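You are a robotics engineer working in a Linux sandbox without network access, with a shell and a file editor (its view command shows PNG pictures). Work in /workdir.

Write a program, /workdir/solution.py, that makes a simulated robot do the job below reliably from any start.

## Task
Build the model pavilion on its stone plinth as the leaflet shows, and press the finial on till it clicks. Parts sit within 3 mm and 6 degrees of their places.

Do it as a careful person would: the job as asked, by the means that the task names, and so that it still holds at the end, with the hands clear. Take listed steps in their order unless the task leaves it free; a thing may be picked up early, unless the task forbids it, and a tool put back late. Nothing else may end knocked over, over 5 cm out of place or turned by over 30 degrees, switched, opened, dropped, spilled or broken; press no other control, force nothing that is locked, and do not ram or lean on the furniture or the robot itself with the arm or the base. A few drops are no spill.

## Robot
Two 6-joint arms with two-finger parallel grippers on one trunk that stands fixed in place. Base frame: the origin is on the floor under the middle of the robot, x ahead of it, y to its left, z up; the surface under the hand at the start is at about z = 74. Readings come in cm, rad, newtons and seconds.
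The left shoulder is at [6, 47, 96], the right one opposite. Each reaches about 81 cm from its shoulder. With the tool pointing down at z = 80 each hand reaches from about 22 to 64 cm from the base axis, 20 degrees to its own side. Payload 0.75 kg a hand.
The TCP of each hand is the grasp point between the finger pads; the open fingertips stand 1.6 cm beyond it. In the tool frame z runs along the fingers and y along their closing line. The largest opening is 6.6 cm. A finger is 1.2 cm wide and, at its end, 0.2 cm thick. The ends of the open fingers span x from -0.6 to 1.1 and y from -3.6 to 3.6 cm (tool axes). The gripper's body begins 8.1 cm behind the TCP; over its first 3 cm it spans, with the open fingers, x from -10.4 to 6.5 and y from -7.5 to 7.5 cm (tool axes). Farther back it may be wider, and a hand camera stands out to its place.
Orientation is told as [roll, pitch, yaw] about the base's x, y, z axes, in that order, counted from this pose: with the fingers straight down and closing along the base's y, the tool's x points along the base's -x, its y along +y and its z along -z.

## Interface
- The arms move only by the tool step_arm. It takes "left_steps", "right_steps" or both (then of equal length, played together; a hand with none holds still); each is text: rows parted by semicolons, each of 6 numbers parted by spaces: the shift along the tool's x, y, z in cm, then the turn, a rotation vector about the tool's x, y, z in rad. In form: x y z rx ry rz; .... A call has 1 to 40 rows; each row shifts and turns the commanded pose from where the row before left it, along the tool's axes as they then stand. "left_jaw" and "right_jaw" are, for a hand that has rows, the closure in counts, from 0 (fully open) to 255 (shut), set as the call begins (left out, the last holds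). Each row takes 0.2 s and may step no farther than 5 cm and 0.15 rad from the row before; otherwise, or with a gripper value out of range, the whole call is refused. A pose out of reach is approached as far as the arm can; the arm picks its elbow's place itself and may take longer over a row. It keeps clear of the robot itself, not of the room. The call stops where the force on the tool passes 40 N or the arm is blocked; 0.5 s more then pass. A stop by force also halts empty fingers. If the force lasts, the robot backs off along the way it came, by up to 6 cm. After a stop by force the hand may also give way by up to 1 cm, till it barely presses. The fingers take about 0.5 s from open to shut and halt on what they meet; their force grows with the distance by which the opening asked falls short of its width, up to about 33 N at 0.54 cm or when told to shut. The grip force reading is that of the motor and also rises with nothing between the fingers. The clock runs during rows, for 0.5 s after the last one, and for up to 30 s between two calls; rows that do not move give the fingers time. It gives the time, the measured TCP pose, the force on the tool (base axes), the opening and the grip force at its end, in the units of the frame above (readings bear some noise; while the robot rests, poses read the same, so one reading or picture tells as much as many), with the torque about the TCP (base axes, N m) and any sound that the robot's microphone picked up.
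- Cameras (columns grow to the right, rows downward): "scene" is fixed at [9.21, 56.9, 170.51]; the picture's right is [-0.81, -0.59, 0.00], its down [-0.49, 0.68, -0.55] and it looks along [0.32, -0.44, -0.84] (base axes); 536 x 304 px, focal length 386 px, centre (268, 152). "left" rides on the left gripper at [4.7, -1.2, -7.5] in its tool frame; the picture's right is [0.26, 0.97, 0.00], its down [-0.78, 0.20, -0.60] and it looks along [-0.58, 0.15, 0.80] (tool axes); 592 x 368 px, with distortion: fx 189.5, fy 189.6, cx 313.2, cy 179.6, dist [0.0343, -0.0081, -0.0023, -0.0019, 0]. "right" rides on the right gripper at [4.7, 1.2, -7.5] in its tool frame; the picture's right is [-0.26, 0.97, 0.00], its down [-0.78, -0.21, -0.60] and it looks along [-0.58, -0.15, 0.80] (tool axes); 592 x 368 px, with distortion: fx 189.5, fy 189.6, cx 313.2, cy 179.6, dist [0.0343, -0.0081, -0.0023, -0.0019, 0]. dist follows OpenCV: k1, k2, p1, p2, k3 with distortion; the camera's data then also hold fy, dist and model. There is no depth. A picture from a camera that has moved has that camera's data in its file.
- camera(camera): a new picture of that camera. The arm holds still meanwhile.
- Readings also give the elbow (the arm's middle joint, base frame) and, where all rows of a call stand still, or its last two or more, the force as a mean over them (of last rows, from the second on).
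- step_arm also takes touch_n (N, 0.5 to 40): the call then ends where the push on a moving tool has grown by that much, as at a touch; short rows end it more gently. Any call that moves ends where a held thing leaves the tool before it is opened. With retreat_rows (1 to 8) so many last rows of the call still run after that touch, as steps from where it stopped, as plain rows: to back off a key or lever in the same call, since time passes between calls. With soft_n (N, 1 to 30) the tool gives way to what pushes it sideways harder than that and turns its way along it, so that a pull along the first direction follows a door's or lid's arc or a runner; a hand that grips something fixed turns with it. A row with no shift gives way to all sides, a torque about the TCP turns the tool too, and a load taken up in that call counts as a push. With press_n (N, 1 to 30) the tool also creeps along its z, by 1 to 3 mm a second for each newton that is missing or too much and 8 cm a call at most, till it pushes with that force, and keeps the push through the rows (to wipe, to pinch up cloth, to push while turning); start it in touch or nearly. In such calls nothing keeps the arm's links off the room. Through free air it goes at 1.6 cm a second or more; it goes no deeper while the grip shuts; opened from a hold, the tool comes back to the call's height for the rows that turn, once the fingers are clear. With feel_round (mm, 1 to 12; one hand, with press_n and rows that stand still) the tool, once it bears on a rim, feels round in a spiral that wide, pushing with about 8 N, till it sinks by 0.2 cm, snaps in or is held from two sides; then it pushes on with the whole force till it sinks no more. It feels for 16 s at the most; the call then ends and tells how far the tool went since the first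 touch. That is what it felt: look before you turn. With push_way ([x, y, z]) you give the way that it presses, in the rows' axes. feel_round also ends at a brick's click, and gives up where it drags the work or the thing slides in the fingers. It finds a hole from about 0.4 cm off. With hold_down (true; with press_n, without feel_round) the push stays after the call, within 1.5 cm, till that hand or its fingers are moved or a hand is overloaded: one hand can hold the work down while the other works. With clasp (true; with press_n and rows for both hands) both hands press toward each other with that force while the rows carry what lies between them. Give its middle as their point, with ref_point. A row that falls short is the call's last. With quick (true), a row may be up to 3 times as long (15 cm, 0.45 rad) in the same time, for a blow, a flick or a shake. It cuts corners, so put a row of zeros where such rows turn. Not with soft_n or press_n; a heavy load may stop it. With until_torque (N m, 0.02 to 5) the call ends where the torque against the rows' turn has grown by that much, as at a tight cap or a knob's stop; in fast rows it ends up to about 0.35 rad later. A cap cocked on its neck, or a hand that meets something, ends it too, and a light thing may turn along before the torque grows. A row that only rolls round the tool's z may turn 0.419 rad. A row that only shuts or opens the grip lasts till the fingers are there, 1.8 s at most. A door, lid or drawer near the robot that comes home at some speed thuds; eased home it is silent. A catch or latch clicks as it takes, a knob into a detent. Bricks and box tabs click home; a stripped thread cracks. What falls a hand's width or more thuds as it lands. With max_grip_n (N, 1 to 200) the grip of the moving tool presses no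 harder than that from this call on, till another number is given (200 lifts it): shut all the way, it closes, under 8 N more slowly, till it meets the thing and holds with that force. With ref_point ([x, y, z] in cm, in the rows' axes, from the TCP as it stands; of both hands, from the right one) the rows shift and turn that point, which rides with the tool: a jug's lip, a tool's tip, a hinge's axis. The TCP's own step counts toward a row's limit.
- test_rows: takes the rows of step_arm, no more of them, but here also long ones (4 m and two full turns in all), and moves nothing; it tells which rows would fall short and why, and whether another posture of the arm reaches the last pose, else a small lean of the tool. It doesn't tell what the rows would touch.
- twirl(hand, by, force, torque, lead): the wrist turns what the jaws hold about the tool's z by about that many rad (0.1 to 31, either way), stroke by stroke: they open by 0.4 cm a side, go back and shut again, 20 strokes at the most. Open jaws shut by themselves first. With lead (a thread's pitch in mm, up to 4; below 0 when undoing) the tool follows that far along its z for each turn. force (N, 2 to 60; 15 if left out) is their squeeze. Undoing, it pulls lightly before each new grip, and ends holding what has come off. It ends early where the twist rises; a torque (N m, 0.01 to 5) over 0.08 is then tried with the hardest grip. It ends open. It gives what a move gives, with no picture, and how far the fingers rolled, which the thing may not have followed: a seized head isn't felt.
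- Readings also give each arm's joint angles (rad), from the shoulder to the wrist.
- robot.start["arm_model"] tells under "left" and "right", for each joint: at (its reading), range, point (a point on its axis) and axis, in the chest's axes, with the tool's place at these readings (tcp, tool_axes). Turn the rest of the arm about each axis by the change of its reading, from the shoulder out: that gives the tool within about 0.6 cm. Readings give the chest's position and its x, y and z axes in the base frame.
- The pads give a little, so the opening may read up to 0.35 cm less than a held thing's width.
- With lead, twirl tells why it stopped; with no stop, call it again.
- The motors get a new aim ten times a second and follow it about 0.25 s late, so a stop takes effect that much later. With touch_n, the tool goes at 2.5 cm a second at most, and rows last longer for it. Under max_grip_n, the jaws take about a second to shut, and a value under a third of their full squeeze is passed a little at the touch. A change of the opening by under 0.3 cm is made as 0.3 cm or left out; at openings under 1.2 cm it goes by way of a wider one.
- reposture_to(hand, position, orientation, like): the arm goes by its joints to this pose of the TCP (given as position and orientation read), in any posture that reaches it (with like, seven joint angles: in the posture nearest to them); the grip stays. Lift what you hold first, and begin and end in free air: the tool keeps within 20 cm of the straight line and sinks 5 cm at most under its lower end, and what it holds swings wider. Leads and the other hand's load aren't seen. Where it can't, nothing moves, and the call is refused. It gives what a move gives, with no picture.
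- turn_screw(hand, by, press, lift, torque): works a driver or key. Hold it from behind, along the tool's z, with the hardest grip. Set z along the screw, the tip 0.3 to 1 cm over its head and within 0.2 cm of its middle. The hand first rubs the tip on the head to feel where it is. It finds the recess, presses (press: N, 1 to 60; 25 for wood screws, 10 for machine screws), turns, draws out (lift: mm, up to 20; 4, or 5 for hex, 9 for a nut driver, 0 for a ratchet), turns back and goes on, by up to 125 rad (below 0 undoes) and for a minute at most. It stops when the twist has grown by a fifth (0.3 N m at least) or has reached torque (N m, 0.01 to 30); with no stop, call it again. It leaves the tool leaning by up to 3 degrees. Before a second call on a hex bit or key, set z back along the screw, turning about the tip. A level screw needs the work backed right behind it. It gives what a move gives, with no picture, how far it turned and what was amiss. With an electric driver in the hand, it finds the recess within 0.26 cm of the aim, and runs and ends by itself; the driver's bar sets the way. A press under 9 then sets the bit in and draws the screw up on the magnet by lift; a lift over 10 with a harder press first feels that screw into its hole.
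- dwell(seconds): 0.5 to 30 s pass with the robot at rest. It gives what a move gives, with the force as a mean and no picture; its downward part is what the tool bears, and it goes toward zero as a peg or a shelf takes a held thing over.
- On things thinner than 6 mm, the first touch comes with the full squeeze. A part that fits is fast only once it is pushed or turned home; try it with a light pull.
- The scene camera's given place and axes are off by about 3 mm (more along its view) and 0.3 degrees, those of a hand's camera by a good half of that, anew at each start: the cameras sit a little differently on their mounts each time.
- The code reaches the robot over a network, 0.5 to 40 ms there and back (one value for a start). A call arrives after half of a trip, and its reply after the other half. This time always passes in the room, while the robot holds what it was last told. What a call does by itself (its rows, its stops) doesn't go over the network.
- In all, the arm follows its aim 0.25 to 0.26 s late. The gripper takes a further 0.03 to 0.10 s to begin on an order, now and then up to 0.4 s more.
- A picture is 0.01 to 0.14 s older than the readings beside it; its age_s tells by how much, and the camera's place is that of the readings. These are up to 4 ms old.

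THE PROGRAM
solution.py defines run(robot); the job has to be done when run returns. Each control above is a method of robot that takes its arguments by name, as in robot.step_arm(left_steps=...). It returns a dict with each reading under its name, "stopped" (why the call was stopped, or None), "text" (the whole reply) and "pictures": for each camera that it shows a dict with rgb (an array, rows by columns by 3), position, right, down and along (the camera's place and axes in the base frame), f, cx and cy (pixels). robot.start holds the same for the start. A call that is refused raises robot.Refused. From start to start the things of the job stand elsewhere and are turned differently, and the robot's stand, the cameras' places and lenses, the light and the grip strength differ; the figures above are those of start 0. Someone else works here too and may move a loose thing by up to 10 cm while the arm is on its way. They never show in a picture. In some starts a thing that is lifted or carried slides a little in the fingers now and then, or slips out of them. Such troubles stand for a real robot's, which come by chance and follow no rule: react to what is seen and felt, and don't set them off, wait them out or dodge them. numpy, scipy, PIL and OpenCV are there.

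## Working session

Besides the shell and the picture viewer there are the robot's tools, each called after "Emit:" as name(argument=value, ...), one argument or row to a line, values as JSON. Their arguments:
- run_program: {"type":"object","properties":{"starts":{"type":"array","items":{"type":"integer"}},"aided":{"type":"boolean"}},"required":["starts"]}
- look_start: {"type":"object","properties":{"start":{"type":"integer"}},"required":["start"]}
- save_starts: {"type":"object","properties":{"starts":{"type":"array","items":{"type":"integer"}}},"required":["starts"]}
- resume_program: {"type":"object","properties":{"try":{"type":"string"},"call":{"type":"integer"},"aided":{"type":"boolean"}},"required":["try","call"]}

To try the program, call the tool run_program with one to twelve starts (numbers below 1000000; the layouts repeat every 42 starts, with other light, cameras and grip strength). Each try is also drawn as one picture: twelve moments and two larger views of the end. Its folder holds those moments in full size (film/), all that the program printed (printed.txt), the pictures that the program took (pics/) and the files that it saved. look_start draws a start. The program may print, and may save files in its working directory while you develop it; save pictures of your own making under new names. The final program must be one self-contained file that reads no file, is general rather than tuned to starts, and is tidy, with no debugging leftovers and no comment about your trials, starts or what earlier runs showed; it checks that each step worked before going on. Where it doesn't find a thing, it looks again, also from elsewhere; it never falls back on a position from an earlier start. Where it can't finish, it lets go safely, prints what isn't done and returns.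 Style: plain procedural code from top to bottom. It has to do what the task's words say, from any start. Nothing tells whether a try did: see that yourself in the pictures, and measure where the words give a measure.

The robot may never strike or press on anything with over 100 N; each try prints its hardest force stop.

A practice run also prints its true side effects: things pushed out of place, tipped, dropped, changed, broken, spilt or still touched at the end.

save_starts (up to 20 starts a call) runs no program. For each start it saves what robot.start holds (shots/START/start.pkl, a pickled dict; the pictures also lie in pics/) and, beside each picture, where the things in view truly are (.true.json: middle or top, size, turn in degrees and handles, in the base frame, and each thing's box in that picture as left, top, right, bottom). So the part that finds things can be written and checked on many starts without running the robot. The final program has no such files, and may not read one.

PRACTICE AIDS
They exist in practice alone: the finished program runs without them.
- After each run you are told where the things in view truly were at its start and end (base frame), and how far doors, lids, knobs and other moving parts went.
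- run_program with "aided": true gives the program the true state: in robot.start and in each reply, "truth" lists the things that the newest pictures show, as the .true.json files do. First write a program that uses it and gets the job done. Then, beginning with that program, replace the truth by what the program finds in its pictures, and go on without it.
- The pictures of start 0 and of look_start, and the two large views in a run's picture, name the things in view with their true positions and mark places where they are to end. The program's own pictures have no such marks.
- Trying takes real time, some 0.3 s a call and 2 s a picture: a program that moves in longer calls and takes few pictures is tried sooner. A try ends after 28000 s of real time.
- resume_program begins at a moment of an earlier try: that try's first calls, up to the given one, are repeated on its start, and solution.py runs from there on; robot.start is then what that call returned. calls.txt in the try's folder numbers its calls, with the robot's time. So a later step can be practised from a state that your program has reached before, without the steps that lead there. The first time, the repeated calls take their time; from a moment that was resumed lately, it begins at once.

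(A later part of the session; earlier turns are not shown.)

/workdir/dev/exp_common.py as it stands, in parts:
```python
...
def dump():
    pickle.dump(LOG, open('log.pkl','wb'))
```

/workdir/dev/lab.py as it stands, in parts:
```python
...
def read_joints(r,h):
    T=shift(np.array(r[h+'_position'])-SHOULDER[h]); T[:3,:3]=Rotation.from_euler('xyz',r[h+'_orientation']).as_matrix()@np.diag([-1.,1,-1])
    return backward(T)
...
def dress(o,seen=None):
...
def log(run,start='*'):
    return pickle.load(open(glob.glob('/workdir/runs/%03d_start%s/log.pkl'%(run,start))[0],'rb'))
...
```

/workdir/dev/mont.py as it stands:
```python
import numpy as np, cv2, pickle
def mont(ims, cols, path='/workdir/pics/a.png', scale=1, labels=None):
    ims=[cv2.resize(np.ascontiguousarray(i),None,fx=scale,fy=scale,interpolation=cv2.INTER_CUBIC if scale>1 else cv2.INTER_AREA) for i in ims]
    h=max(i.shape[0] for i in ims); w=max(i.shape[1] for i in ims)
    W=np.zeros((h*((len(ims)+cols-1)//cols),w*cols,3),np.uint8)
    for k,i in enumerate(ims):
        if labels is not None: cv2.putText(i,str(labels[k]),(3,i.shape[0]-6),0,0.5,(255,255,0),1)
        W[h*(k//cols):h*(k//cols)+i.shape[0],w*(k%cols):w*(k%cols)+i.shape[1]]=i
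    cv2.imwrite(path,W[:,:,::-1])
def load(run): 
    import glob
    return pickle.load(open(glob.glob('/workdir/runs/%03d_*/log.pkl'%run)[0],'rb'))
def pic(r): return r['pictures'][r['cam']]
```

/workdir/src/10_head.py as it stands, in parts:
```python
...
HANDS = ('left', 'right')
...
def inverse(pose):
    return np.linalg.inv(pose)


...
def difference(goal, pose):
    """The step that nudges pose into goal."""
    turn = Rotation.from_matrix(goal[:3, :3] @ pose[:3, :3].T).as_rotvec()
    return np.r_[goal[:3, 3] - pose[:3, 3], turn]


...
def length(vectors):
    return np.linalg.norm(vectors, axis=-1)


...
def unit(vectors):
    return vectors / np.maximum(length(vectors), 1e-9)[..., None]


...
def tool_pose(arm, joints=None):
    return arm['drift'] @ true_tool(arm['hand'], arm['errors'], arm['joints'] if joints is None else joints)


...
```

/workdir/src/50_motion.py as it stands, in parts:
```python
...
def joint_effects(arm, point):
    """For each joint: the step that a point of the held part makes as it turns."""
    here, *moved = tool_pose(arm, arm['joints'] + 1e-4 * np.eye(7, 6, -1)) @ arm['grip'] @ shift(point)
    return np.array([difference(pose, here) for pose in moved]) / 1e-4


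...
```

```bash
cd /workdir/dev; cat build.sh x1.py tail.py; echo ------; cat lab.py; echo ------; cat s.py att.py n.py low.py ed.py; ls; ls ../runs 2>/dev/null | tail -5; ls ..
```

```text
#!/bin/bash
# build.sh [extra files]: development build; build.sh final: clean build
cd /workdir
if [ "$1" = final ]; then cat src/[0-9]*.py | sed -e :a -e '/^\n*$/{$d;N;ba' -e '}' > solution.py; else cat src/[0-9]*.py dev/tail.py "$@" > solution.py; fi
python3 -c "exec(open('solution.py').read())" && wc -l solution.py
for _n in 'press_home survey travel glide measure close_on let_go watch lower seek find_in plan_for slanting_pick lose set_aside'.split(): _trace(_n)
for _n in 'fill pick_up hand_over put_down seat'.split(): _trace(_n,True)


# ================= development harness
import pickle as _pk, time as _time, traceback as _tb, copy as _copy, zlib as _zl, base64 as _b64
_LOG=[]; _W=[None]; _N=[0]
def _strip(o,memo=None):
    memo={} if memo is None else memo
    if id(o) in memo: return memo[id(o)]
    if isinstance(o,dict):
        d=memo[id(o)]={}
        for k,v in o.items():
            if k not in ('shape','robot','light','maps','blind'): d[k]=_strip(v,memo)
        return d
    if isinstance(o,(list,tuple)): return type(o)(_strip(v,memo) for v in o)
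    return _copy.deepcopy(o)
def _dress(o,seen=None):
    seen=set() if seen is None else seen
    if id(o) in seen: return o
    if isinstance(o,dict):
        seen.add(id(o))
        for v in list(o.values()): _dress(v,seen)
        if 'kind' in o and 'pose' in o: o['shape']=SHAPES[o['kind']]
    elif isinstance(o,(list,tuple)):
        for v in o: _dress(v,seen)
    return o
def note(*a):
    _LOG.append({'op':'note','n':_N[0],'text':' '.join(np.array2string(np.asarray(x),precision=3,suppress_small=True,max_line_width=200) if isinstance(x,(np.ndarray,float,np.floating)) else str(x) for x in a)})
class _Spy:
    def __init__(s,r): s.r=r; s.start=r.start; s.Refused=r.Refused
    def __getattr__(s,name):
        def f(**kw):
            _N[0]+=1; e={'op':name,'kw':kw,'n':_N[0],'cpu':_time.process_time()}; _LOG.append(e)
            r=getattr(s.r,name)(**kw); e['reply']=q=dict(r); name=='camera' or q.pop('truth',0)
            if r.get('pictures'): q['pictures']={k:dict(p,rgb=cv2.imencode('.png',p['rgb'])[1]) for k,p in r['pictures'].items()}
            w=_W[0]
            if w:
                if name=='camera': e['world']=_strip(w)
                e['cmd']={h:a['command'].copy() for h,a in w['arms'].items()}
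            return r
        return f
_mk=make_world
def make_world(robot):
    _W[0]=_mk(robot); return _W[0]
def _brief(x):
    if isinstance(x,dict) and 'cost' in x: return 'plan(%.2f %s %s)'%(x['cost'],_brief(x.get('arm')),_brief(x.get('part')))
    if isinstance(x,dict): return x.get('kind') and '%s@%s'%(x['kind'],x['pose'][:3,3].round(1) if 'pose' in x else '') or x.get('hand') or ('' if 'arms' in x else '{}')
    if isinstance(x,tuple): return '('+' '.join(_brief(v) for v in x)+')'
    if isinstance(x,(float,np.floating)): return '%.2f'%x
    if isinstance(x,np.ndarray): return str(x.round(2)) if x.size<7 else '.'
    if isinstance(x,list): return str(np.round(x,2)) if x and isinstance(x[0],float) else '[%d]'%len(x)
    return str(x)
def _trace(name,snap=False):
    f=globals().get(name)
    if f is None: return
    def g(*a,**k):
        if snap and _W[0]: _LOG.append({'op':'snap','name':name,'n':_N[0],'state':_strip((_W[0],a[1:]))})
        n=_N[0]; t=_time.process_time(); r=f(*a,**k); note('%s[%d]'%(name,n),*[b for b in map(_brief,a) if len(b)>1 and name!='measure'],'->',_brief(r),'%.1fs'%(_time.process_time()-t)); return r
    globals()[name]=g
_measure=measure
def measure(world,arms,groups,*a):
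    r=_measure(world,arms,groups,*a); _LOG.append({'op':'fit','n':_N[0],'world':_strip(world),'part':([i for i,t in enumerate(world['things']) if t is groups[0][0][0]]+[0])[0]}); return r
def _resume(robot,blob):
    w,a=_dress(_pk.loads(_zl.decompress(_b64.b64decode(blob)))); w['robot']=robot; _W[0]=w; return w,a
_run=globals().get('run')
def run(robot):
    t=_time.time()
    try: (globals().get('trial') or _run)(_Spy(robot))
    except Exception as x: print(repr(x),_tb.extract_tb(x.__traceback__)[-1][1:3]); note(" < ".join("%s:%d"%(f.name,f.lineno) for f in _tb.extract_tb(x.__traceback__)[::-1]),repr(x))
    if _W[0]: _LOG.append({'op':'snap','name':'end','n':_N[0],'state':_strip((_W[0],()))})
    print('calls',_N[0],'pictures',sum(e['op']=='camera' for e in _LOG),'cpu %.0f real %.0f'%(_time.process_time(),_time.time()-t))
    _pk.dump(_LOG,open('log.pkl','wb'))
------
import os; os.environ["OPENBLAS_NUM_THREADS"]=os.environ["OMP_NUM_THREADS"]="1"
import sys,glob,pickle,time,os
sys.path.insert(0,'/workdir/dev')
from mont import *
for f in sorted(glob.glob('/workdir/src/[0-9]*.py')): exec(compile(open(f).read(),f,'exec'))
np.set_printoptions(linewidth=200,suppress=True,precision=3)
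def read_joints(r,h):
    T=shift(np.array(r[h+'_position'])-SHOULDER[h]); T[:3,:3]=Rotation.from_euler('xyz',r[h+'_orientation']).as_matrix()@np.diag([-1.,1,-1])
    return backward(T)
X14=pickle.load(open('/workdir/dev/X14.pkl','rb'))
def oldview(r):
    h=r['cam']; p=pic(r); arm={'hand':h,'errors':X14[h],'joints':read_joints(r['read'],h),'lens':lens(p),'drift':np.eye(4)}
    v=make_view(p,tool_pose(arm)@camera_mount(h,X14[h]),finger_mask(arm,r['read'][h+'_width'])); v['rgb']=p['rgb']; v['arm']=arm; v['blockers']=[]
    return v
def overlay(v,things,scene=None,size=(440,330),match=True,zoom=None,at=None):
    scene=scene or things
    rgb=(255*(v['light']/65535)**(1/2.2)).astype(np.uint8)
    P,ok=project(v,carry(things[0]['pose'],things[0]['shape']['points']) if at is None else at)
    P=np.clip(P,0,v['size']); lo,hi=P.min(0)-8,P.max(0)+8; c=(lo+hi)/2; k=zoom or min(7,(np.array(size)/(hi-lo)).min())
    o=np.array(size)/2-k*c
    im=cv2.warpAffine(rgb,np.c_[k*np.eye(2),o],size,flags=cv2.INTER_CUBIC)
    for t in things:
        e=outline(v,t,scene); off,s=match_edges(v,e,3)
        for p,b,r,d,g in zip(e['pixels'],e['border'],e['rim'],off,s):
            col=((0,255,255) if b or r else (60,60,255)) if g and abs(d)<1 else ((255,0,255) if b or r else (160,160,160))
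            cv2.circle(im,tuple((16*(k*p+o)).astype(int)),16,col,-1,cv2.LINE_AA,4)
    return im
def ray(v,uv):
    K=np.array([[v['focal'][0],0,v['centre'][0]],[0,v['focal'][1],v['centre'][1]],[0,0,1]])
    n=cv2.undistortPoints(np.array(uv,float).reshape(-1,1,2),K,v['distortion']).ravel()
    return unit(v['pose'][:3,:3]@np.r_[n,1])
def tri(obs):
    A=0;b=0
    for v,uv in obs:
        d=ray(v,uv); M=np.eye(3)-np.outer(d,d); A=A+M; b=b+M@v['pose'][:3,3]
    return np.linalg.solve(A,b)
def fit_shape(views,build,par,poses,extra=(),slack=(.3,.3,.02,.002,.002,.05),its=6,sd=0.3,vs=(.04,.04,.04,.002,.002,.002)):
    """joint fit of shape parameters, poses and views"""
    names=list(par); x=np.array([par[n] for n in names],float); x0=x.copy()
    things=[{'shape':build(**par),'pose':p} for p in poses]; scene=things+list(extra)
    fit(views,[([t],np.diag(slack)) for t in things],scene,(10,6,4),vs)
    n=len(x); N=n+6*len(things)+6*len(views); tot=np.zeros(N)
    from scipy.spatial import cKDTree
    for it in range(its):
        span=[6,4,3,3,2,2,2,2,2,2][it]; sh=build(**dict(zip(names,x)))
        for t in things: t['shape']=sh
        D=[]
        key=lambda E:np.c_[E[:,:3],E[:,6:9]+E[:,9:12]]
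        for k in range(n):
            E2=build(**dict(zip(names,x+1e-3*np.eye(n)[k])))['edges']; d,i=cKDTree(key(E2)).query(key(sh['edges']))
            D.append(np.where((d<0.02)[:,None],(E2[i,:3]-sh['edges'][:,:3])/1e-3,0))
        D=np.array(D); Js=[];ms=[]
        for vi,v in enumerate(views):
            for ti,t in enumerate(things):
                e=outline(v,t,scene); off,s=match_edges(v,e,span); P=e['points'][s]
                pull=np.stack([((project(v,P+0.001*a)[0]-e['pixels'][s])*e['normals'][s]).sum(1)/0.001 for a in np.eye(3)],1)
                J=np.zeros((len(P),N)); J[:,:n]=np.einsum('kij,ij->ik',D[:,e['index'][s]]@t['pose'][:3,:3].T,pull)*sd
                J[:,n+6*ti:n+6*ti+6]=np.c_[pull,np.cross(P-t['pose'][:3,3],pull)]*slack
                o=n+6*len(things)+6*vi; J[:,o:o+6]=-np.c_[pull,np.cross(P-v['pose'][:3,3],pull)]*vs
                Js.append(J);ms.append(off[s])
        sp=.15+.15*span; J=np.vstack(Js)/sp; m=np.concatenate(ms)/sp; st=np.zeros(N)
        for soft in (6,3,2,2):
            w=1/(1+((m-J@st)/soft)**2); H=(J.T*w)@J+np.eye(N); st=np.linalg.solve(H,(J.T*w)@m-tot)
        tot+=st; x=x+st[:n]*sd
        for ti,t in enumerate(things): t['pose']=nudged(t['pose'],st[n+6*ti:n+6*ti+6]*slack)
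        for vi,v in enumerate(views): o=n+6*len(things)+6*vi; v['pose']=nudged(v['pose'],st[o:o+6]*vs)
    er=np.sqrt(np.diag(np.linalg.inv(H)))[:n]*sd
    print(', '.join('%s=%.3f(%.3f)'%a for a in zip(names,x,er)),'med px %.2f'%(np.median(abs(m-J@st))*sp),'agree',[round(float(agreement(views,t,scene)),2) for t in things],things[0]['pose'][:3,3])
    return things
def place_at(x,y,z,yaw): return shift([x,y,z])@spin(Z,np.radians(yaw))

def dress(o,seen=None):
    seen=set() if seen is None else seen
    if id(o) in seen: return o
    if isinstance(o,dict):
        seen.add(id(o))
        for v in list(o.values()): dress(v,seen)
        if 'kind' in o and 'pose' in o: o['shape']=SHAPES[o['kind']]
    elif isinstance(o,(list,tuple)):
        for v in o: dress(v,seen)
    return o
def log(run,start='*'):
    return pickle.load(open(glob.glob('/workdir/runs/%03d_start%s/log.pkl'%(run,start))[0],'rb'))
def rgb_of(e): return cv2.imdecode(e['reply']['pictures'][e['kw']['camera']]['rgb'],1)
def view_of(e,world=None):
    w=dress(e['world']); h=e['kw']['camera']; p=dict(e['reply']['pictures'][h],rgb=rgb_of(e))
    if world:
        for k in HANDS: w['arms'][k]['errors']=world['arms'][k]['errors']
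    class R:
        def camera(s,camera): return {'pictures':{h:p}}
    v=look(dict(w,robot=R()),w['arms'][h]); v['rgb']=p['rgb']; v['n']=e['n']; return v
def shots(L): return [e for e in L if e['op']=='camera']
def notes(L,a=0,b=1e9):
    for e in L:
        if e['op']=='note' and a<=e['n']<=b: print(e['n'],e['text'])
def note(*a): print(*a)
def resurvey(L,G):
    """runs survey again on logged pictures"""
    S=shots(L); w=dress(pickle.loads(pickle.dumps(S[0]['world']))); w['things']=[]
    S=[e for e in S if len(e['world']['things'])<3][:20]
    V=[view_of(e,w) for e in S]; first=[v for v,e in zip(V,S) if not e['world']['things']]
    keep={k:G[k] for k in ('overview','views_around','park')}
    G['overview']=lambda *a:list(first); G['park']=lambda *a:None
    G['views_around']=lambda w,arm,*a:[v for v in V[len(first):] if v['hand']==arm['hand']]
    ok=survey(w,0); G.update(keep)
    return ok,w,V
G=globals()
def eul(T): return Rotation.from_matrix(T[:3,:3]).as_euler('xyz',True)
def surveyed(st):
    w,V=dress(pickle.load(open('/workdir/dev/sv%d.pkl'%st,'rb')))
    for v in V:
        n=colours_in(v)
        v.update(light=n['light'],maps=n['maps'],blind=v['blind'])
    return w,V
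SV=[14,3,11,31,38,35,22]
def layout(st): 
    w=dress(pickle.load(open('/workdir/dev/layouts.pkl','rb'))[st])
    for a in w['arms'].values(): a['joints']=DRAWN_IN.copy()
    w['front']=min(carry(t['pose'],t['shape']['points'])[:,0].min() for t in w['things'])
    return w
if os.path.exists('/workdir/pics/a.png'): os.remove('/workdir/pics/a.png')

MM=np.array([10,10,10,1000,1000,1000])
def upgrade(w):
    rack=[t for t in w['things'] if t['kind']=='rack']
    for t in w['things']:
        if 'site' in t: continue
        if 'place' in t: t['site']='plinth'
        elif t['kind']=='rack': t.update(site='rack',place=UPRIGHT)
        elif rack and not among(t,[a['held'] for a in w['arms'].values()]):
            for k,p in IN_RACK:
                if k==t['kind'] and length((rack[0]['pose']@p-t['pose'])[:3,3])<1: t.update(site='rack',place=p)
    return w
def replayed(L,n,count=2):
    """the world before the measurement whose first picture is call n, with a robot that gives its pictures"""
    S=[e for e in shots(L) if e['n']>=n][:count]; w=fixed_places(upgrade(dress(pickle.loads(pickle.dumps(S[-1]["world"])))))
    P={e['kw']['camera']:dict(e['reply']['pictures'][e['kw']['camera']],rgb=rgb_of(e)) for e in S}
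    class R:
        def camera(s,camera): return {'pictures':P}
    w['robot']=R(); return w,[w['arms'][e['kw']['camera']] for e in S]
def fixed_places(w):
    for t in w['things']:
        if t.get('site')=='plinth' and t['kind'] in ('large roof','lantern','small roof'):
            t['place']=t['place'].copy(); t['place'][2,3]={'large roof':11.9,'lantern':16.3,'small roof':19.4}[t['kind']]
    return w
def spied(f,*a):
    V=[]; _l=G['look']
    def look(w,a):
        v=_l(w,a); V.append(v); return v
    G['look']=look
    try: r=f(*a)
    finally: G['look']=_l
    return r,V
def truths(e,word): return [t for t in e['reply'].get('truth',[]) if word in str(t.get('name') or t.get('thing'))]
------
"""s.py run starts: one line per slot: what happened"""
import sys,pickle,glob,re
run=int(sys.argv[1]); sts=sys.argv[2:] or sorted((f.split('start')[1].split('/')[0] for f in glob.glob('/workdir/runs/%03d_start*/log.pkl'%run)),key=int)
for st in sts:
    L=pickle.load(open('/workdir/runs/%03d_start%s/log.pkl'%(run,st),'rb')); o=''; cur=''
    for e in L:
        if 'reply' in e:
            if e['reply'].get('stopped'): cur+='!'
            if re.search('thud|click',e['reply']['text']): cur+='<%s>'%re.search('thud|click',e['reply']['text'])[0]
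        if e['op']!='note': continue
        t=e['text']; m=re.match(r'(\w+)\[(\d+)\] (.*)-> (\S+)',t)
        if t.startswith('  insert'): cur+='i'
        if not m: continue
        f,n,a,r=m.groups(); c={'pick_up':'p','hand_over':'h','put_down':'d','seek':'k','lose':'L','set_aside':'A','seat':'.','press_home':'_'}.get(f)
        if f=='lower': cur+='v' if r=='True' else 'x'
        if f=='travel' and r=='False': cur+='T'
        if c: cur+=c.upper() if r=='False' else c
        if f=='fill': o+=' %s%s:%s%s'%(a[:2],n,cur,'' if r=='True' else ' FAIL'); cur=''
    print(st+'|'+o,cur)
"""att.py run kind starts: each attempt: grasp, shares before, where it stopped, miss afterwards (goal frame)"""
exec(open('/workdir/dev/lab.py').read())
import re
note=lambda *a:None
f=lambda x,p=1:' '.join('%5.*f'%(p,v) for v in x)
run=int(sys.argv[1]); kind=sys.argv[2].replace('_',' ')
for st in map(int,sys.argv[3:]):
    L=log(run,st); slot=None; low=[]; res=''; sh=''
    for e in L:
        if e['op']=='snap' and e['name']=='seat':
            slot=e['state'][1][1]; name=slot['kind'] if slot['kind']!='beam' else 'upper' if slot['support']=='beam' else 'lower'
            if name!=kind: slot=None
        if not slot: continue
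        if e['op']=='note':
            t=e['text']
            if t.startswith('  lower'): last=[float(x) for x in re.findall(r'-?\d+\.?\d*(?:e[-+]?\d+)?',t)[:6]]
            if t.startswith('lower['): low.append(last[:3]); res+='v' if 'True' in t else 'x'
            if t.startswith('measure[') and not low: sh=re.search(r'-> \[(.*)\]',t)[1]; n0=e['n']-1
        if e['op']=='fit' and low:
            w=dress(e['world']); arm=[a for a in w['arms'].values() if a['held']]
            if arm:
                arm=arm[0]; g=inverse(arm['grip']); goal=goal_of(w,slot); R=spin(Z,yaw_of(goal))[:3,:3]; d=-(difference(goal,arm['held']['pose']).reshape(2,3)@R).ravel()*MM
                print('%2d %4d-%4d'%(st,n0,e['n']-1),'%-2s'%res,'pad',f(carry(g,PAD[None])[0,::2]),'z',f((R.T@(goal@g)[:3,2])),'|',f(map(float,sh.split()),2),'|',f(d[:3]),f(d[3:],0))
            low=[]; res=''
import sys,pickle,glob,re
run,st=sys.argv[1:3]; a=int(sys.argv[3]) if len(sys.argv)>3 else 0; b=int(sys.argv[4]) if len(sys.argv)>4 else 10**9; pat=sys.argv[5] if len(sys.argv)>5 else '.'
L=pickle.load(open(glob.glob('/workdir/runs/%03d_start%s*/log.pkl'%(int(run),st) if st=='' else '/workdir/runs/%03d_start%s/log.pkl'%(int(run),st))[0],'rb'))
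N=L[-1]['n']; a=a if a>=0 else N+a
for e in L:
    if a<=e['n']<=b:
        t=e['text'] if e['op']=='note' else 'STOP %s %s'%(e['reply'].get('stopped'),re.findall(r'.*(?:approached|sound|heard).*',e['reply']['text'])) if 'reply' in e and (e['reply'].get('stopped') or re.search('approached|sound|heard',e['reply']['text'])) else 'REFUSED '+e['op'] if 'kw' in e and 'reply' not in e else ''
        if t and (re.search(pat,t) or t[:4] in('STOP','REFU')): print(e['n'],re.sub(r'(\.\d\d)\d+',r'\1',re.sub(' +',' ',t)))
exec(open('/workdir/dev/lab.py').read())
run,st,a,b=map(int,sys.argv[1:5]); L=log(run,st); prev=None; txt=''
import re
for e in L:
    if e['op']=='note' and e['text'].startswith('  lower'): txt=' '.join('%5.1f'%float(x) if i<3 else '%3.0f'%float(x) for i,x in enumerate(re.findall(r'-?\d+\.?\d*(?:e-?\d+)?',e['text'])[:6]))
    if e['op']=='camera' and a<=e['n']<=b: print('pic')
    if e['op']=='step_arm':
        h='left' if 'left_steps' in e['kw'] else 'right'; q=read_joints(e['reply'],h)
        if a<=e['n']<=b:
            d=difference(e['cmd'][h],prev['cmd'][h])*MM; m=difference(forward(q),forward(read_joints(prev['reply'],h)))*MM
            print(e['n'],'%-30s'%txt,'|c',' '.join('%4.1f'%x for x in d[:3]),'%2.0f'%length(d[3:]),'|m',' '.join('%4.1f'%x for x in m[:3]),'|lead',' '.join('%3.0f'%x for x in 1000*(backward(e['cmd'][h])-q)))
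        prev=e; txt=''
def rep(path,a,b,n=1):
    path='/workdir/src/'+[f for f in __import__('os').listdir('/workdir/src') if f.startswith(str(path))][0]
    s=open(path).read(); assert s.count(a)==n,(path,s.count(a),a[:60]); open(path,'w').write(s.replace(a,b))
def fn(path,name,b):
    """replace a whole top-level function"""
    import re
    path='/workdir/src/'+[f for f in __import__('os').listdir('/workdir/src') if f.startswith(str(path))][0]
    s=open(path).read(); m=re.search(r'^def %s\(.*?\n\n\n'%name,s,re.S|re.M); assert m,name
    open(path,'w').write(s[:m.start()]+(b.strip('\n')+'\n\n\n' if b.strip() else '')+s[m.end():])
R.npy
X14.pkl
a.txt
att.py
b1.pkl
b1.py
b2.py
b3.py
b4.py
b5.py
b6.py
base0.py
build.sh
cal0.py
cal1.py
cal2.py
cal7.pkl
col.py
e1.py
e2.py
e3.py
e4.py
e5.py
e6.py
e7.py
e8.py
ed.py
exp_common.py
feas.py
fing.py
lab.py
lay11.pkl
lay14.pkl
lay22.pkl
lay3.pkl
lay31.pkl
lay35.pkl
lay38.pkl
layouts.pkl
low.py
m1.py
m2.py
meas0.py
mk.py
mont.py
n.py
plinths.pkl
plot.py
reg.py
s.py
show.py
showf.py
sim.py
stats1.py
sv0.pkl
sv100.pkl
sv11.pkl
sv12.pkl
sv14.pkl
sv15.pkl
sv16.pkl
sv2.pkl
sv22.pkl
sv3.pkl
sv31.pkl
sv35.pkl
sv38.pkl
sv4.pkl
sv6.pkl
sv8.pkl
sv9.pkl
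t.py
t2.py
tail.py
x1.py
x2.py
027_start37
027_start5
027_start6
027_start7
027_start8
dev
pics
runs
shots
solution.py
src
src_026
start0
```

```bash
cd /workdir/dev; python3 s.py 27; python3 att.py 27 upper 3 5 6 7 8 14 17 37
```

```text
0| ta67:pv. ra104:pvx. ra151:pvx. ra194:pvx. co245:px. co285:pv. co334:pxv. co402:px. be450:pv. be491:pv. be533:pxxx.xxx.hhvxxx.hhxxvxL.kpxxx.vvvxx.vvL.kphh FAIL dA
3| ta66:pv. ra113:phvx. ra185:pvxvx. ra272:LPkLPkpvxvx. co391:pv. co442:pv. co490:px. co536:px. be583:phv. be643:pv. be686:pvxvxvx.vx. be905:pvx. la978:pv. la1022:px. sm1063:pv. fi1109:px!_.p...x!_.p........ FAIL !<thud>
5| ta67:px. ra107:pvx. ra149:pvx. ra196:pvx. co240:p..x. co291:pv. co334:px. co387:pv. be432:pv. be473:pv. be517:pvx. be585:pvx. la640:pxxx.xxx.v. la849:pv. sm891:pv. fi941:px!_L.kp.v!_.p.x.xxx.<thud>vvv.xvx.v..... FAIL !
6| ta67:pv. ra106:pvxvx. ra225:pvx. ra277:pvxvxvx.vx. co431:pv. co489:px. co536:px. co581:pv. be627:pv. be672:PLPkpv. be743:TpvxL.kpvxvx. be905:pvx. la955:pv. la996:pv. sm1038:pvv. fi1104:pxx!_.pxxx..x.........<thud>v_L.KK FAIL 
7| ta66:pv. ra118:pvx. ra178:phvx. ra238:phvxvxvx.vx. co437:pv. co506:pv. co550:pv. co605:phv. be662:p!kphv. be755:phv. be808:p!kphvx. be941:phxvx. la1075:pv. la1116:pv. sm1162:pxxv. fi1248:px!_.px...........v_L.KK FAIL 
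8| ta67:pxxx.v. ra173:pvx. ra234:pvx. ra281:phvx. co351:px. co396:px. co445:px. co510:px. be557:pv. be596:pv. be636:pvxvxL.kpvxvxvx. be978:pvxvxvx.xvxvx. la1264:px. la1308:Tpv. sm1349:pv. fi1398:px!_.pxxx.<thud>v_L.KK FAIL 
11| ta67:pdpv. ra124:pvx. ra181:pvxvx. ra271:phvxvx. co369:pv. co427:px. co483:pxv. co550:pxv. be635:phxvx.x.x..xxx..xxx.hhhhhhH FAIL A
14| ta67:LPkLPkLPkpdpx. ra208:pvx. ra258:pvx. ra306:pvx. co358:pxxx.v. co494:pv. co556:pxv. co642:pxv. be740:phv. be797:pv. be834:pvxvxvx.vx. be1017:pvxxvx.vxvxx.hvxxvx.xvxvx.vx. la1595:pv. la1636:Tpv. sm1679:pv. fi1722:px!_.px!_.LPkLPkpx!_.LPkLPkpx!_.px!_.px!_. FAIL 
17| ta67:pv. ra115:pvxvv. ra199:phvx. ra260:pvxvxvv. co361:pv. co406:phx. co478:pv. co527:pxv. be612:phxxx.xxx.v. be820:Pphv. be893:pxvxx.vxvx. be1105:phvxvx. la1228:LPkpx. la1313:pv. sm1361:pv. fi1408:px!_.px!_.p.v!_.px!_.p...... FAIL dA
37| ta67:pv. ra111:pvx. ra160:pvx. ra207:pvx. co250:pv. co296:pv. co339:px. co384:px. be434:pv. be474:pv. be514:pvxvx. be604:pxvxvx.vxL.kpvvvx. la937:pv. la980:pxv. sm1043:pv. fi1087:px!_.px!_.LPkp.xxx..xxx....... FAIL A
 3  708- 755 vx pad  -0.1   0.4 z   0.6  -0.0  -0.8 |  0.86  0.75  0.83 |   0.4  -0.1   4.4    16    37     5
 3  760- 806 vx pad  -0.2   0.4 z   0.6  -0.0  -0.8 |  0.84  0.76  0.82 |   0.6  -0.5   6.2    17     3     0
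 3  812- 856 vx pad  -0.2   0.4 z   0.7  -0.0  -0.7 |  0.78  0.73  0.82 |   0.7   0.0   6.8    15     6    15
 3  866- 899 vx pad  -0.2   0.5 z   0.7  -0.0  -0.7 |  0.76  0.71  0.69 |   0.4   0.7  -0.3    25   -10     2
 3  924- 971 vx pad   0.1   0.4 z   0.3   0.0  -0.9 |  0.87  0.82  0.79 |   0.4   0.1   0.1     6    -1     3
 5  539- 579 vx pad   0.1   0.3 z  -0.3   0.0  -0.9 |  0.83  0.78  0.71 |   0.2   1.0   0.4    -2     7   -16
 5  608- 634 vx pad  -0.0   0.6 z  -0.1   0.0  -1.0 |  0.91  0.83  0.63 |   0.1   0.2   0.4     9    -1    -0
 6  765- 787 vx pad   0.1   0.4 z  -0.1   0.0  -1.0 |  0.80  0.70  0.77 |   0.1   1.0   4.0    20   -23    -1
 6  832- 858 vx pad  -0.1   0.5 z   0.7  -0.0  -0.7 |  0.66  0.76  0.86 |  -1.9  -0.1   6.2    12  -104     8
 6  862- 899 vx pad  -0.1   0.4 z   0.7   0.0  -0.7 |  0.65  0.77  0.86 |   0.2  -0.9  -0.5   -14     3    -3
 6  926- 949 vx pad   0.0   0.4 z   0.1  -0.0  -1.0 |  0.93  0.87  0.77 |  -0.2  -0.3  -0.0    16    -5     0
 7  883- 934 vx pad  -0.3   0.5 z  -0.8  -0.0  -0.6 |  0.62  0.71  0.87 |  -0.1   1.4  -0.2   -15    -9   -25
 7  976-1021 x  pad   0.0   0.5 z  -0.2  -0.0  -1.0 |  0.75  0.68  0.82 |  -0.2   0.3   9.5    10     5    15
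 7 1028-1069 vx pad   0.0   0.7 z  -0.1   0.0  -1.0 |  0.82  0.74  0.79 |  -0.7   0.3   0.6   -13     1     1
 8  656- 693 vx pad   0.0   0.4 z   0.6  -0.0  -0.8 |  0.77  0.67  0.75 |  -0.7   1.2   6.5    -5     1    23
 8  699- 745 vx pad  -0.0   0.4 z   0.6  -0.0  -0.8 |  0.66  0.63  0.76 |  -0.2   0.1   5.2     2     2     5
 8  820- 864 vx pad  -0.1   0.4 z   0.5  -0.0  -0.9 |  0.86  0.70  0.77 |  -1.3  -0.4   3.0    10   -58     6
 8  869- 913 vx pad  -0.1   0.5 z   0.6  -0.0  -0.8 |  0.83  0.66  0.77 |  -0.3  -0.3   6.0    16   -10     2
 8  919- 971 vx pad  -0.1   0.4 z   0.7  -0.0  -0.7 |  0.73  0.63  0.75 |  -0.1  -1.4   4.9    36    -1    34
 8  998-1033 vx pad  -0.1   0.4 z  -0.5   0.0  -0.9 |  0.85  0.58  0.84 |   0.0   0.2   4.2    12    67    -8
 8 1037-1103 vx pad  -0.0   0.5 z  -0.6  -0.0  -0.8 |  0.85  0.65  0.83 |  -0.7   1.1   5.8    23    23     6
 8 1110-1129 vx pad  -0.0   0.5 z  -0.6   0.0  -0.8 |  0.75  0.64  0.83 |   0.6   0.6   4.2    15    57   -22
 8 1138-1169 x  pad  -0.0   0.5 z  -0.5   0.0  -0.8 |  0.67  0.56  0.82 |  -0.6   0.3  11.1     0    76    -2
 8 1175-1215 vx pad  -0.0   0.5 z  -0.5   0.0  -0.8 |  0.70  0.62  0.81 |   0.1   1.6   3.0     9    63   -26
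 8 1220-1258 vx pad   0.0   0.6 z  -0.6   0.0  -0.8 |  0.71  0.63  0.82 |  -0.3  -0.1  -0.7   -29    21    -6
14  855- 894 vx pad  -0.0   0.5 z  -0.6   0.0  -0.8 |  0.86  0.75  0.82 |  -0.5  -0.0   3.8     6    62     9
14  898- 935 vx pad  -0.0   0.5 z  -0.6   0.0  -0.8 |  0.85  0.75  0.82 |   0.2   0.1   3.2    -9    52    -2
14  939- 965 vx pad  -0.0   0.5 z  -0.6   0.0  -0.8 |  0.86  0.72  0.82 |   0.9  -0.9   4.5   -25    45     3
14  974-1011 vx pad  -0.0   0.5 z  -0.6   0.0  -0.8 |  0.85  0.77  0.83 |   0.1  -0.2  -0.6     5    -2     1
14 1039-1063 vx pad   0.1   0.4 z   0.8  -0.0  -0.7 |  0.74  0.93  0.84 |  -0.1  -0.6   3.9     2   -62   -13
14 1068-1104 x  pad   0.1   0.4 z   0.8  -0.0  -0.6 |  0.79  0.91  0.86 |   0.4   0.5  10.3   -13   -37    -2
14 1108-1150 vx pad   0.0   0.4 z   0.8  -0.0  -0.6 |  0.79  0.93  0.86 |   0.9  -0.8   7.0    11   -30   -17
14 1162-1200 vx pad   0.0   0.4 z   0.8  -0.0  -0.6 |  0.75  0.88  0.83 |   1.4  -0.2   3.9   -10   -62    -9
14 1205-1247 vx pad  -0.0   0.5 z   0.8  -0.0  -0.6 |  0.80  0.91  0.82 |   1.7  -0.7   7.4   -12    10   -13
14 1253-1274 x  pad   0.1   0.5 z   0.9  -0.0  -0.4 |  0.67  0.78  0.81 |   1.2  -1.1   9.8   -23    69   -41
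14 1303-1335 vx pad   3.8   0.7 z   0.1  -0.0  -1.0 |  0.75  0.72  0.88 |   0.4   0.4   4.1    -6    66   -19
14 1340-1369 x  pad   3.7   0.6 z   0.1   0.0  -1.0 |  0.84  0.73  0.90 |  -1.6  -0.5   6.7   -44  -101    -2
14 1373-1402 vx pad   3.7   0.6 z   0.1   0.0  -1.0 |  0.78  0.70  0.90 |  -0.9   1.5   6.9   -12     6   -16
14 1411-1445 x  pad   3.6   0.5 z   0.2  -0.0  -1.0 |  0.78  0.69  0.87 |   2.3 -10.9  11.7     5     9   -85
14 1450-1508 vx pad   3.7   0.7 z   0.3  -0.0  -1.0 |  0.74  0.66  0.90 |  -1.4   0.9   6.4   -33    12    -6
14 1513-1542 vx pad   3.8   0.8 z   0.4  -0.0  -0.9 |  0.74  0.65  0.87 |   0.3   0.6   3.8   -38    69    -8
14 1551-1589 vx pad   3.8   0.7 z   0.5  -0.1  -0.9 |  0.84  0.65  0.89 |  -0.1  -1.9   1.1    30     9    26
17  911- 937 x  pad   0.0   0.4 z   0.7  -0.0  -0.7 |  0.74  0.84  0.85 |  -1.9   1.0   9.7     6   -56    26
17  943- 985 vx pad  -0.1   0.4 z   0.7  -0.0  -0.7 |  0.68  0.87  0.86 |  -1.0   0.0   3.4   -14   -51     4
17  991-1025 x  pad  -0.1   0.4 z   0.8  -0.0  -0.6 |  0.72  0.89  0.88 |  -0.6  -0.1  11.2     0    60     5
17 1037-1068 vx pad   0.2   0.5 z   0.8  -0.0  -0.6 |  0.77  0.87  0.81 |   0.0  -1.4   7.1    -7    -2    12
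17 1072-1099 vx pad   0.0   0.7 z   0.9  -0.0  -0.5 |  0.74  0.83  0.79 |   0.7  -0.7   1.3     9     1     4
17 1141-1185 vx pad  -0.3   0.8 z  -0.8  -0.0  -0.7 |  0.81  0.84  0.92 |   1.4  -1.0   6.7     5    -8    32
17 1190-1222 vx pad  -0.3   0.7 z  -0.8  -0.0  -0.6 |  0.80  0.84  0.94 |   0.7  -1.1  -1.5    22    28   -19
37  533- 560 vx pad   0.1   0.5 z   0.0   0.0  -1.0 |  0.93  0.84  0.79 |  -0.6   0.9   6.7    18     2    -4
37  565- 598 vx pad   0.1   0.5 z   0.1   0.0  -1.0 |  0.91  0.83  0.79 |  -0.2  -0.8  -0.1    27     6     2
37  623- 643 x  pad  -0.1   0.3 z   0.7  -0.0  -0.7 |  0.61  0.94  0.77 |  -0.7   0.8   8.3   -13   -16   -11
37  647- 675 vx pad  -0.0   0.4 z   0.7  -0.0  -0.7 |  0.63  0.88  0.77 |  -0.5  -0.8   3.6     8   -57    -6
37  679- 723 vx pad  -0.1   0.5 z   0.8  -0.0  -0.6 |  0.58  0.91  0.78 |   1.7  -0.7   7.0   -25     8   -18
37  736- 764 vx pad   0.0   0.3 z   0.8  -0.0  -0.6 |  0.57  0.90  0.80 |  -2.3  -1.1   5.2   -23    -0    21
37  808- 878 vv pad   0.2   1.5 z   0.6   0.0  -0.8 |  0.86  0.65  0.83 |  -2.9  -8.2  -7.8     5    -9    13
37  884- 930 vx pad   0.2   3.5 z   0.6   0.0  -0.8 |  0.61  0.63  0.86 |  -0.8  -4.1   3.8    54   -15     5
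```

```bash
cd /workdir/dev; cat > b7.py <<'E'
"""backlash: change of where the plinth seems in the holder's kinematic frame between sights, against the joints' last direction"""
exec(open('/workdir/dev/lab.py').read())
note=lambda *a:None
rows=[]
for st in (0,3,5,6,7,8,11,14,17,37):
    L=log(27,st); hist={h:[] for h in HANDS}; prev=None; low=False; slot=None
    for e in L:
        if 'reply' in e:
            for h in HANDS: hist[h].append(read_joints(e['reply'],h))
        if e['op']=='snap' and e['name'] in('seat','fill','pick_up','hand_over'):
            if e['name']=='seat': slot=e['state'][1][1]
            else: prev=None; slot=None
        if e['op']=='note' and e['text'].startswith('lower['): low=True
        if e['op']=='camera': ncam=ncam+1 if last=='camera' else 1
        if e['op'] not in('note',): last=e['op']
        if e['op']=='fit' and slot and ncam==2:
            w=dress(e['world']); arm=[a for a in w['arms'].values() if a['held']]
            if arm:
                arm=arm[0]; h=arm['hand']
                P=inverse(arm['drift'])@w['plinth']['pose']@slot['place']
                H=np.array(hist[h]); states=[]
                for b in (0.001,0.002,0.004):
                    s=np.zeros(6)
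                    for d in np.diff(H[-60:],axis=0): s=np.clip(s+d,-b,b)
                    states.append(s/b)
                cur=dict(P=P,s=np.array(states),J=joint_effects(arm,np.zeros(3)),low=low,q=arm['joints'],grip=arm['grip'],kind=slot['kind'],n=e['n'],st=st,tool=tool_pose(arm))
                if prev: rows.append((prev,cur))
                if not low: prev=cur
            low=False
pickle.dump(rows,open('b7.pkl','wb'))
E
python3 b7.py; cat > b8.py <<'E'
exec(open('/workdir/dev/lab.py').read())
rows=pickle.load(open('b7.pkl','rb'))
for low in (False,True):
    R=[(a,b) for a,b in rows if b['low']==low and a['kind']!='finial' and abs(a['q']-b['q']).max()<0.25]
    D=[]
    for a,b in R:
        d=difference(b['P'],a['P'])[:3]; t=unit(a['J'][0,:3]); r=np.cross(t,Z)
        g=(b['tool']@b['grip']-b['tool']@a['grip'])[:3,3]
        D.append([d@t*10,d@r*10,d[2]*10,*(b['s'][:,0]-a['s'][:,0]),length(a['J'][0,:3]),g@t*10,g@r*10,g[2]*10])
    D=np.array(D); print(low,len(D),'median abs t r z',np.median(abs(D[:,:3]),0),'median',np.median(D[:,:3],0),'grip',np.median(abs(D[:,7:]),0),'net',np.median(abs(D[:,7:]-D[:,:3]),0))
    for k in range(3):
        for lo,hi in((-2.1,-1),(-1,-.2),(-.2,.2),(.2,1),(1,2.1)):
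            m=(D[:,3+k]>lo)&(D[:,3+k]<=hi); print('  ',k,lo,hi,m.sum(),np.percentile(D[m,0],[16,50,84]) if m.any() else '')
E
python3 b8.py
```

```text
Traceback (most recent call last):
  File "/workdir/dev/b7.py", line 9, in <module>
    for h in HANDS: hist[h].append(read_joints(e['reply'],h))
                                   ~~~~~~~~~~~^^^^^^^^^^^^^^
  File "<string>", line 8, in read_joints
KeyError: 'left_position'
Traceback (most recent call last):
  File "/workdir/dev/b8.py", line 2, in <module>
    rows=pickle.load(open('b7.pkl','rb'))
                     ~~~~^^^^^^^^^^^^^^^
FileNotFoundError: [Errno 2] No such file or directory: 'b7.pkl'
```

```bash
cd /workdir/dev; sed -i "s/if 'reply' in e:/if 'left_position' in e.get('reply',{}):/" b7.py; python3 b7.py; python3 b8.py
```

```text
False 103 median abs t r z [0.249 0.228 0.254] median [-0.009 -0.027 -0.02 ] grip [0.293 0.38  0.247] net [0.395 0.48  0.423]
   0 -2.1 -1 18 [-0.533 -0.084  0.409]
   0 -1 -0.2 17 [-0.374 -0.025  0.262]
   0 -0.2 0.2 33 [-0.636 -0.078  0.645]
   0 0.2 1 14 [-0.103  0.087  0.479]
   0 1 2.1 21 [-0.3    0.01   0.384]
   1 -2.1 -1 18 [-0.434 -0.056  0.288]
   1 -1 -0.2 13 [-0.246  0.066  0.384]
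   1 -0.2 0.2 37 [-0.464 -0.011  0.413]
   1 0.2 1 14 [-0.634 -0.081  0.323]
   1 1 2.1 21 [-0.142  0.084  0.464]
   2 -2.1 -1 12 [-0.558 -0.198  0.189]
   2 -1 -0.2 12 [-0.162  0.061  0.465]
   2 -0.2 0.2 46 [-0.382  0.042  0.38 ]
   2 0.2 1 15 [-0.418 -0.08   0.109]
   2 1 2.1 18 [-0.723  0.098  0.62 ]
True 249 median abs t r z [0.266 0.288 0.298] median [0.02  0.05  0.055] grip [0.399 0.62  0.271] net [0.49  0.532 0.361]
   0 -2.1 -1 40 [-0.51   0.044  0.561]
   0 -1 -0.2 50 [-0.395 -0.046  0.578]
   0 -0.2 0.2 51 [-0.473  0.05   0.613]
   0 0.2 1 47 [-0.283  0.034  0.364]
   0 1 2.1 61 [-0.439 -0.036  0.469]
   1 -2.1 -1 35 [-0.501 -0.044  0.551]
   1 -1 -0.2 54 [-0.392  0.043  0.541]
   1 -0.2 0.2 58 [-0.473  0.001  0.577]
   1 0.2 1 57 [-0.346 -0.036  0.374]
   1 1 2.1 45 [-0.284  0.026  0.496]
   2 -2.1 -1 29 [-0.432 -0.044  0.515]
   2 -1 -0.2 50 [-0.564 -0.056  0.527]
   2 -0.2 0.2 73 [-0.348  0.112  0.696]
   2 0.2 1 56 [-0.442 -0.039  0.286]
   2 1 2.1 41 [-0.464 -0.055  0.508]
```

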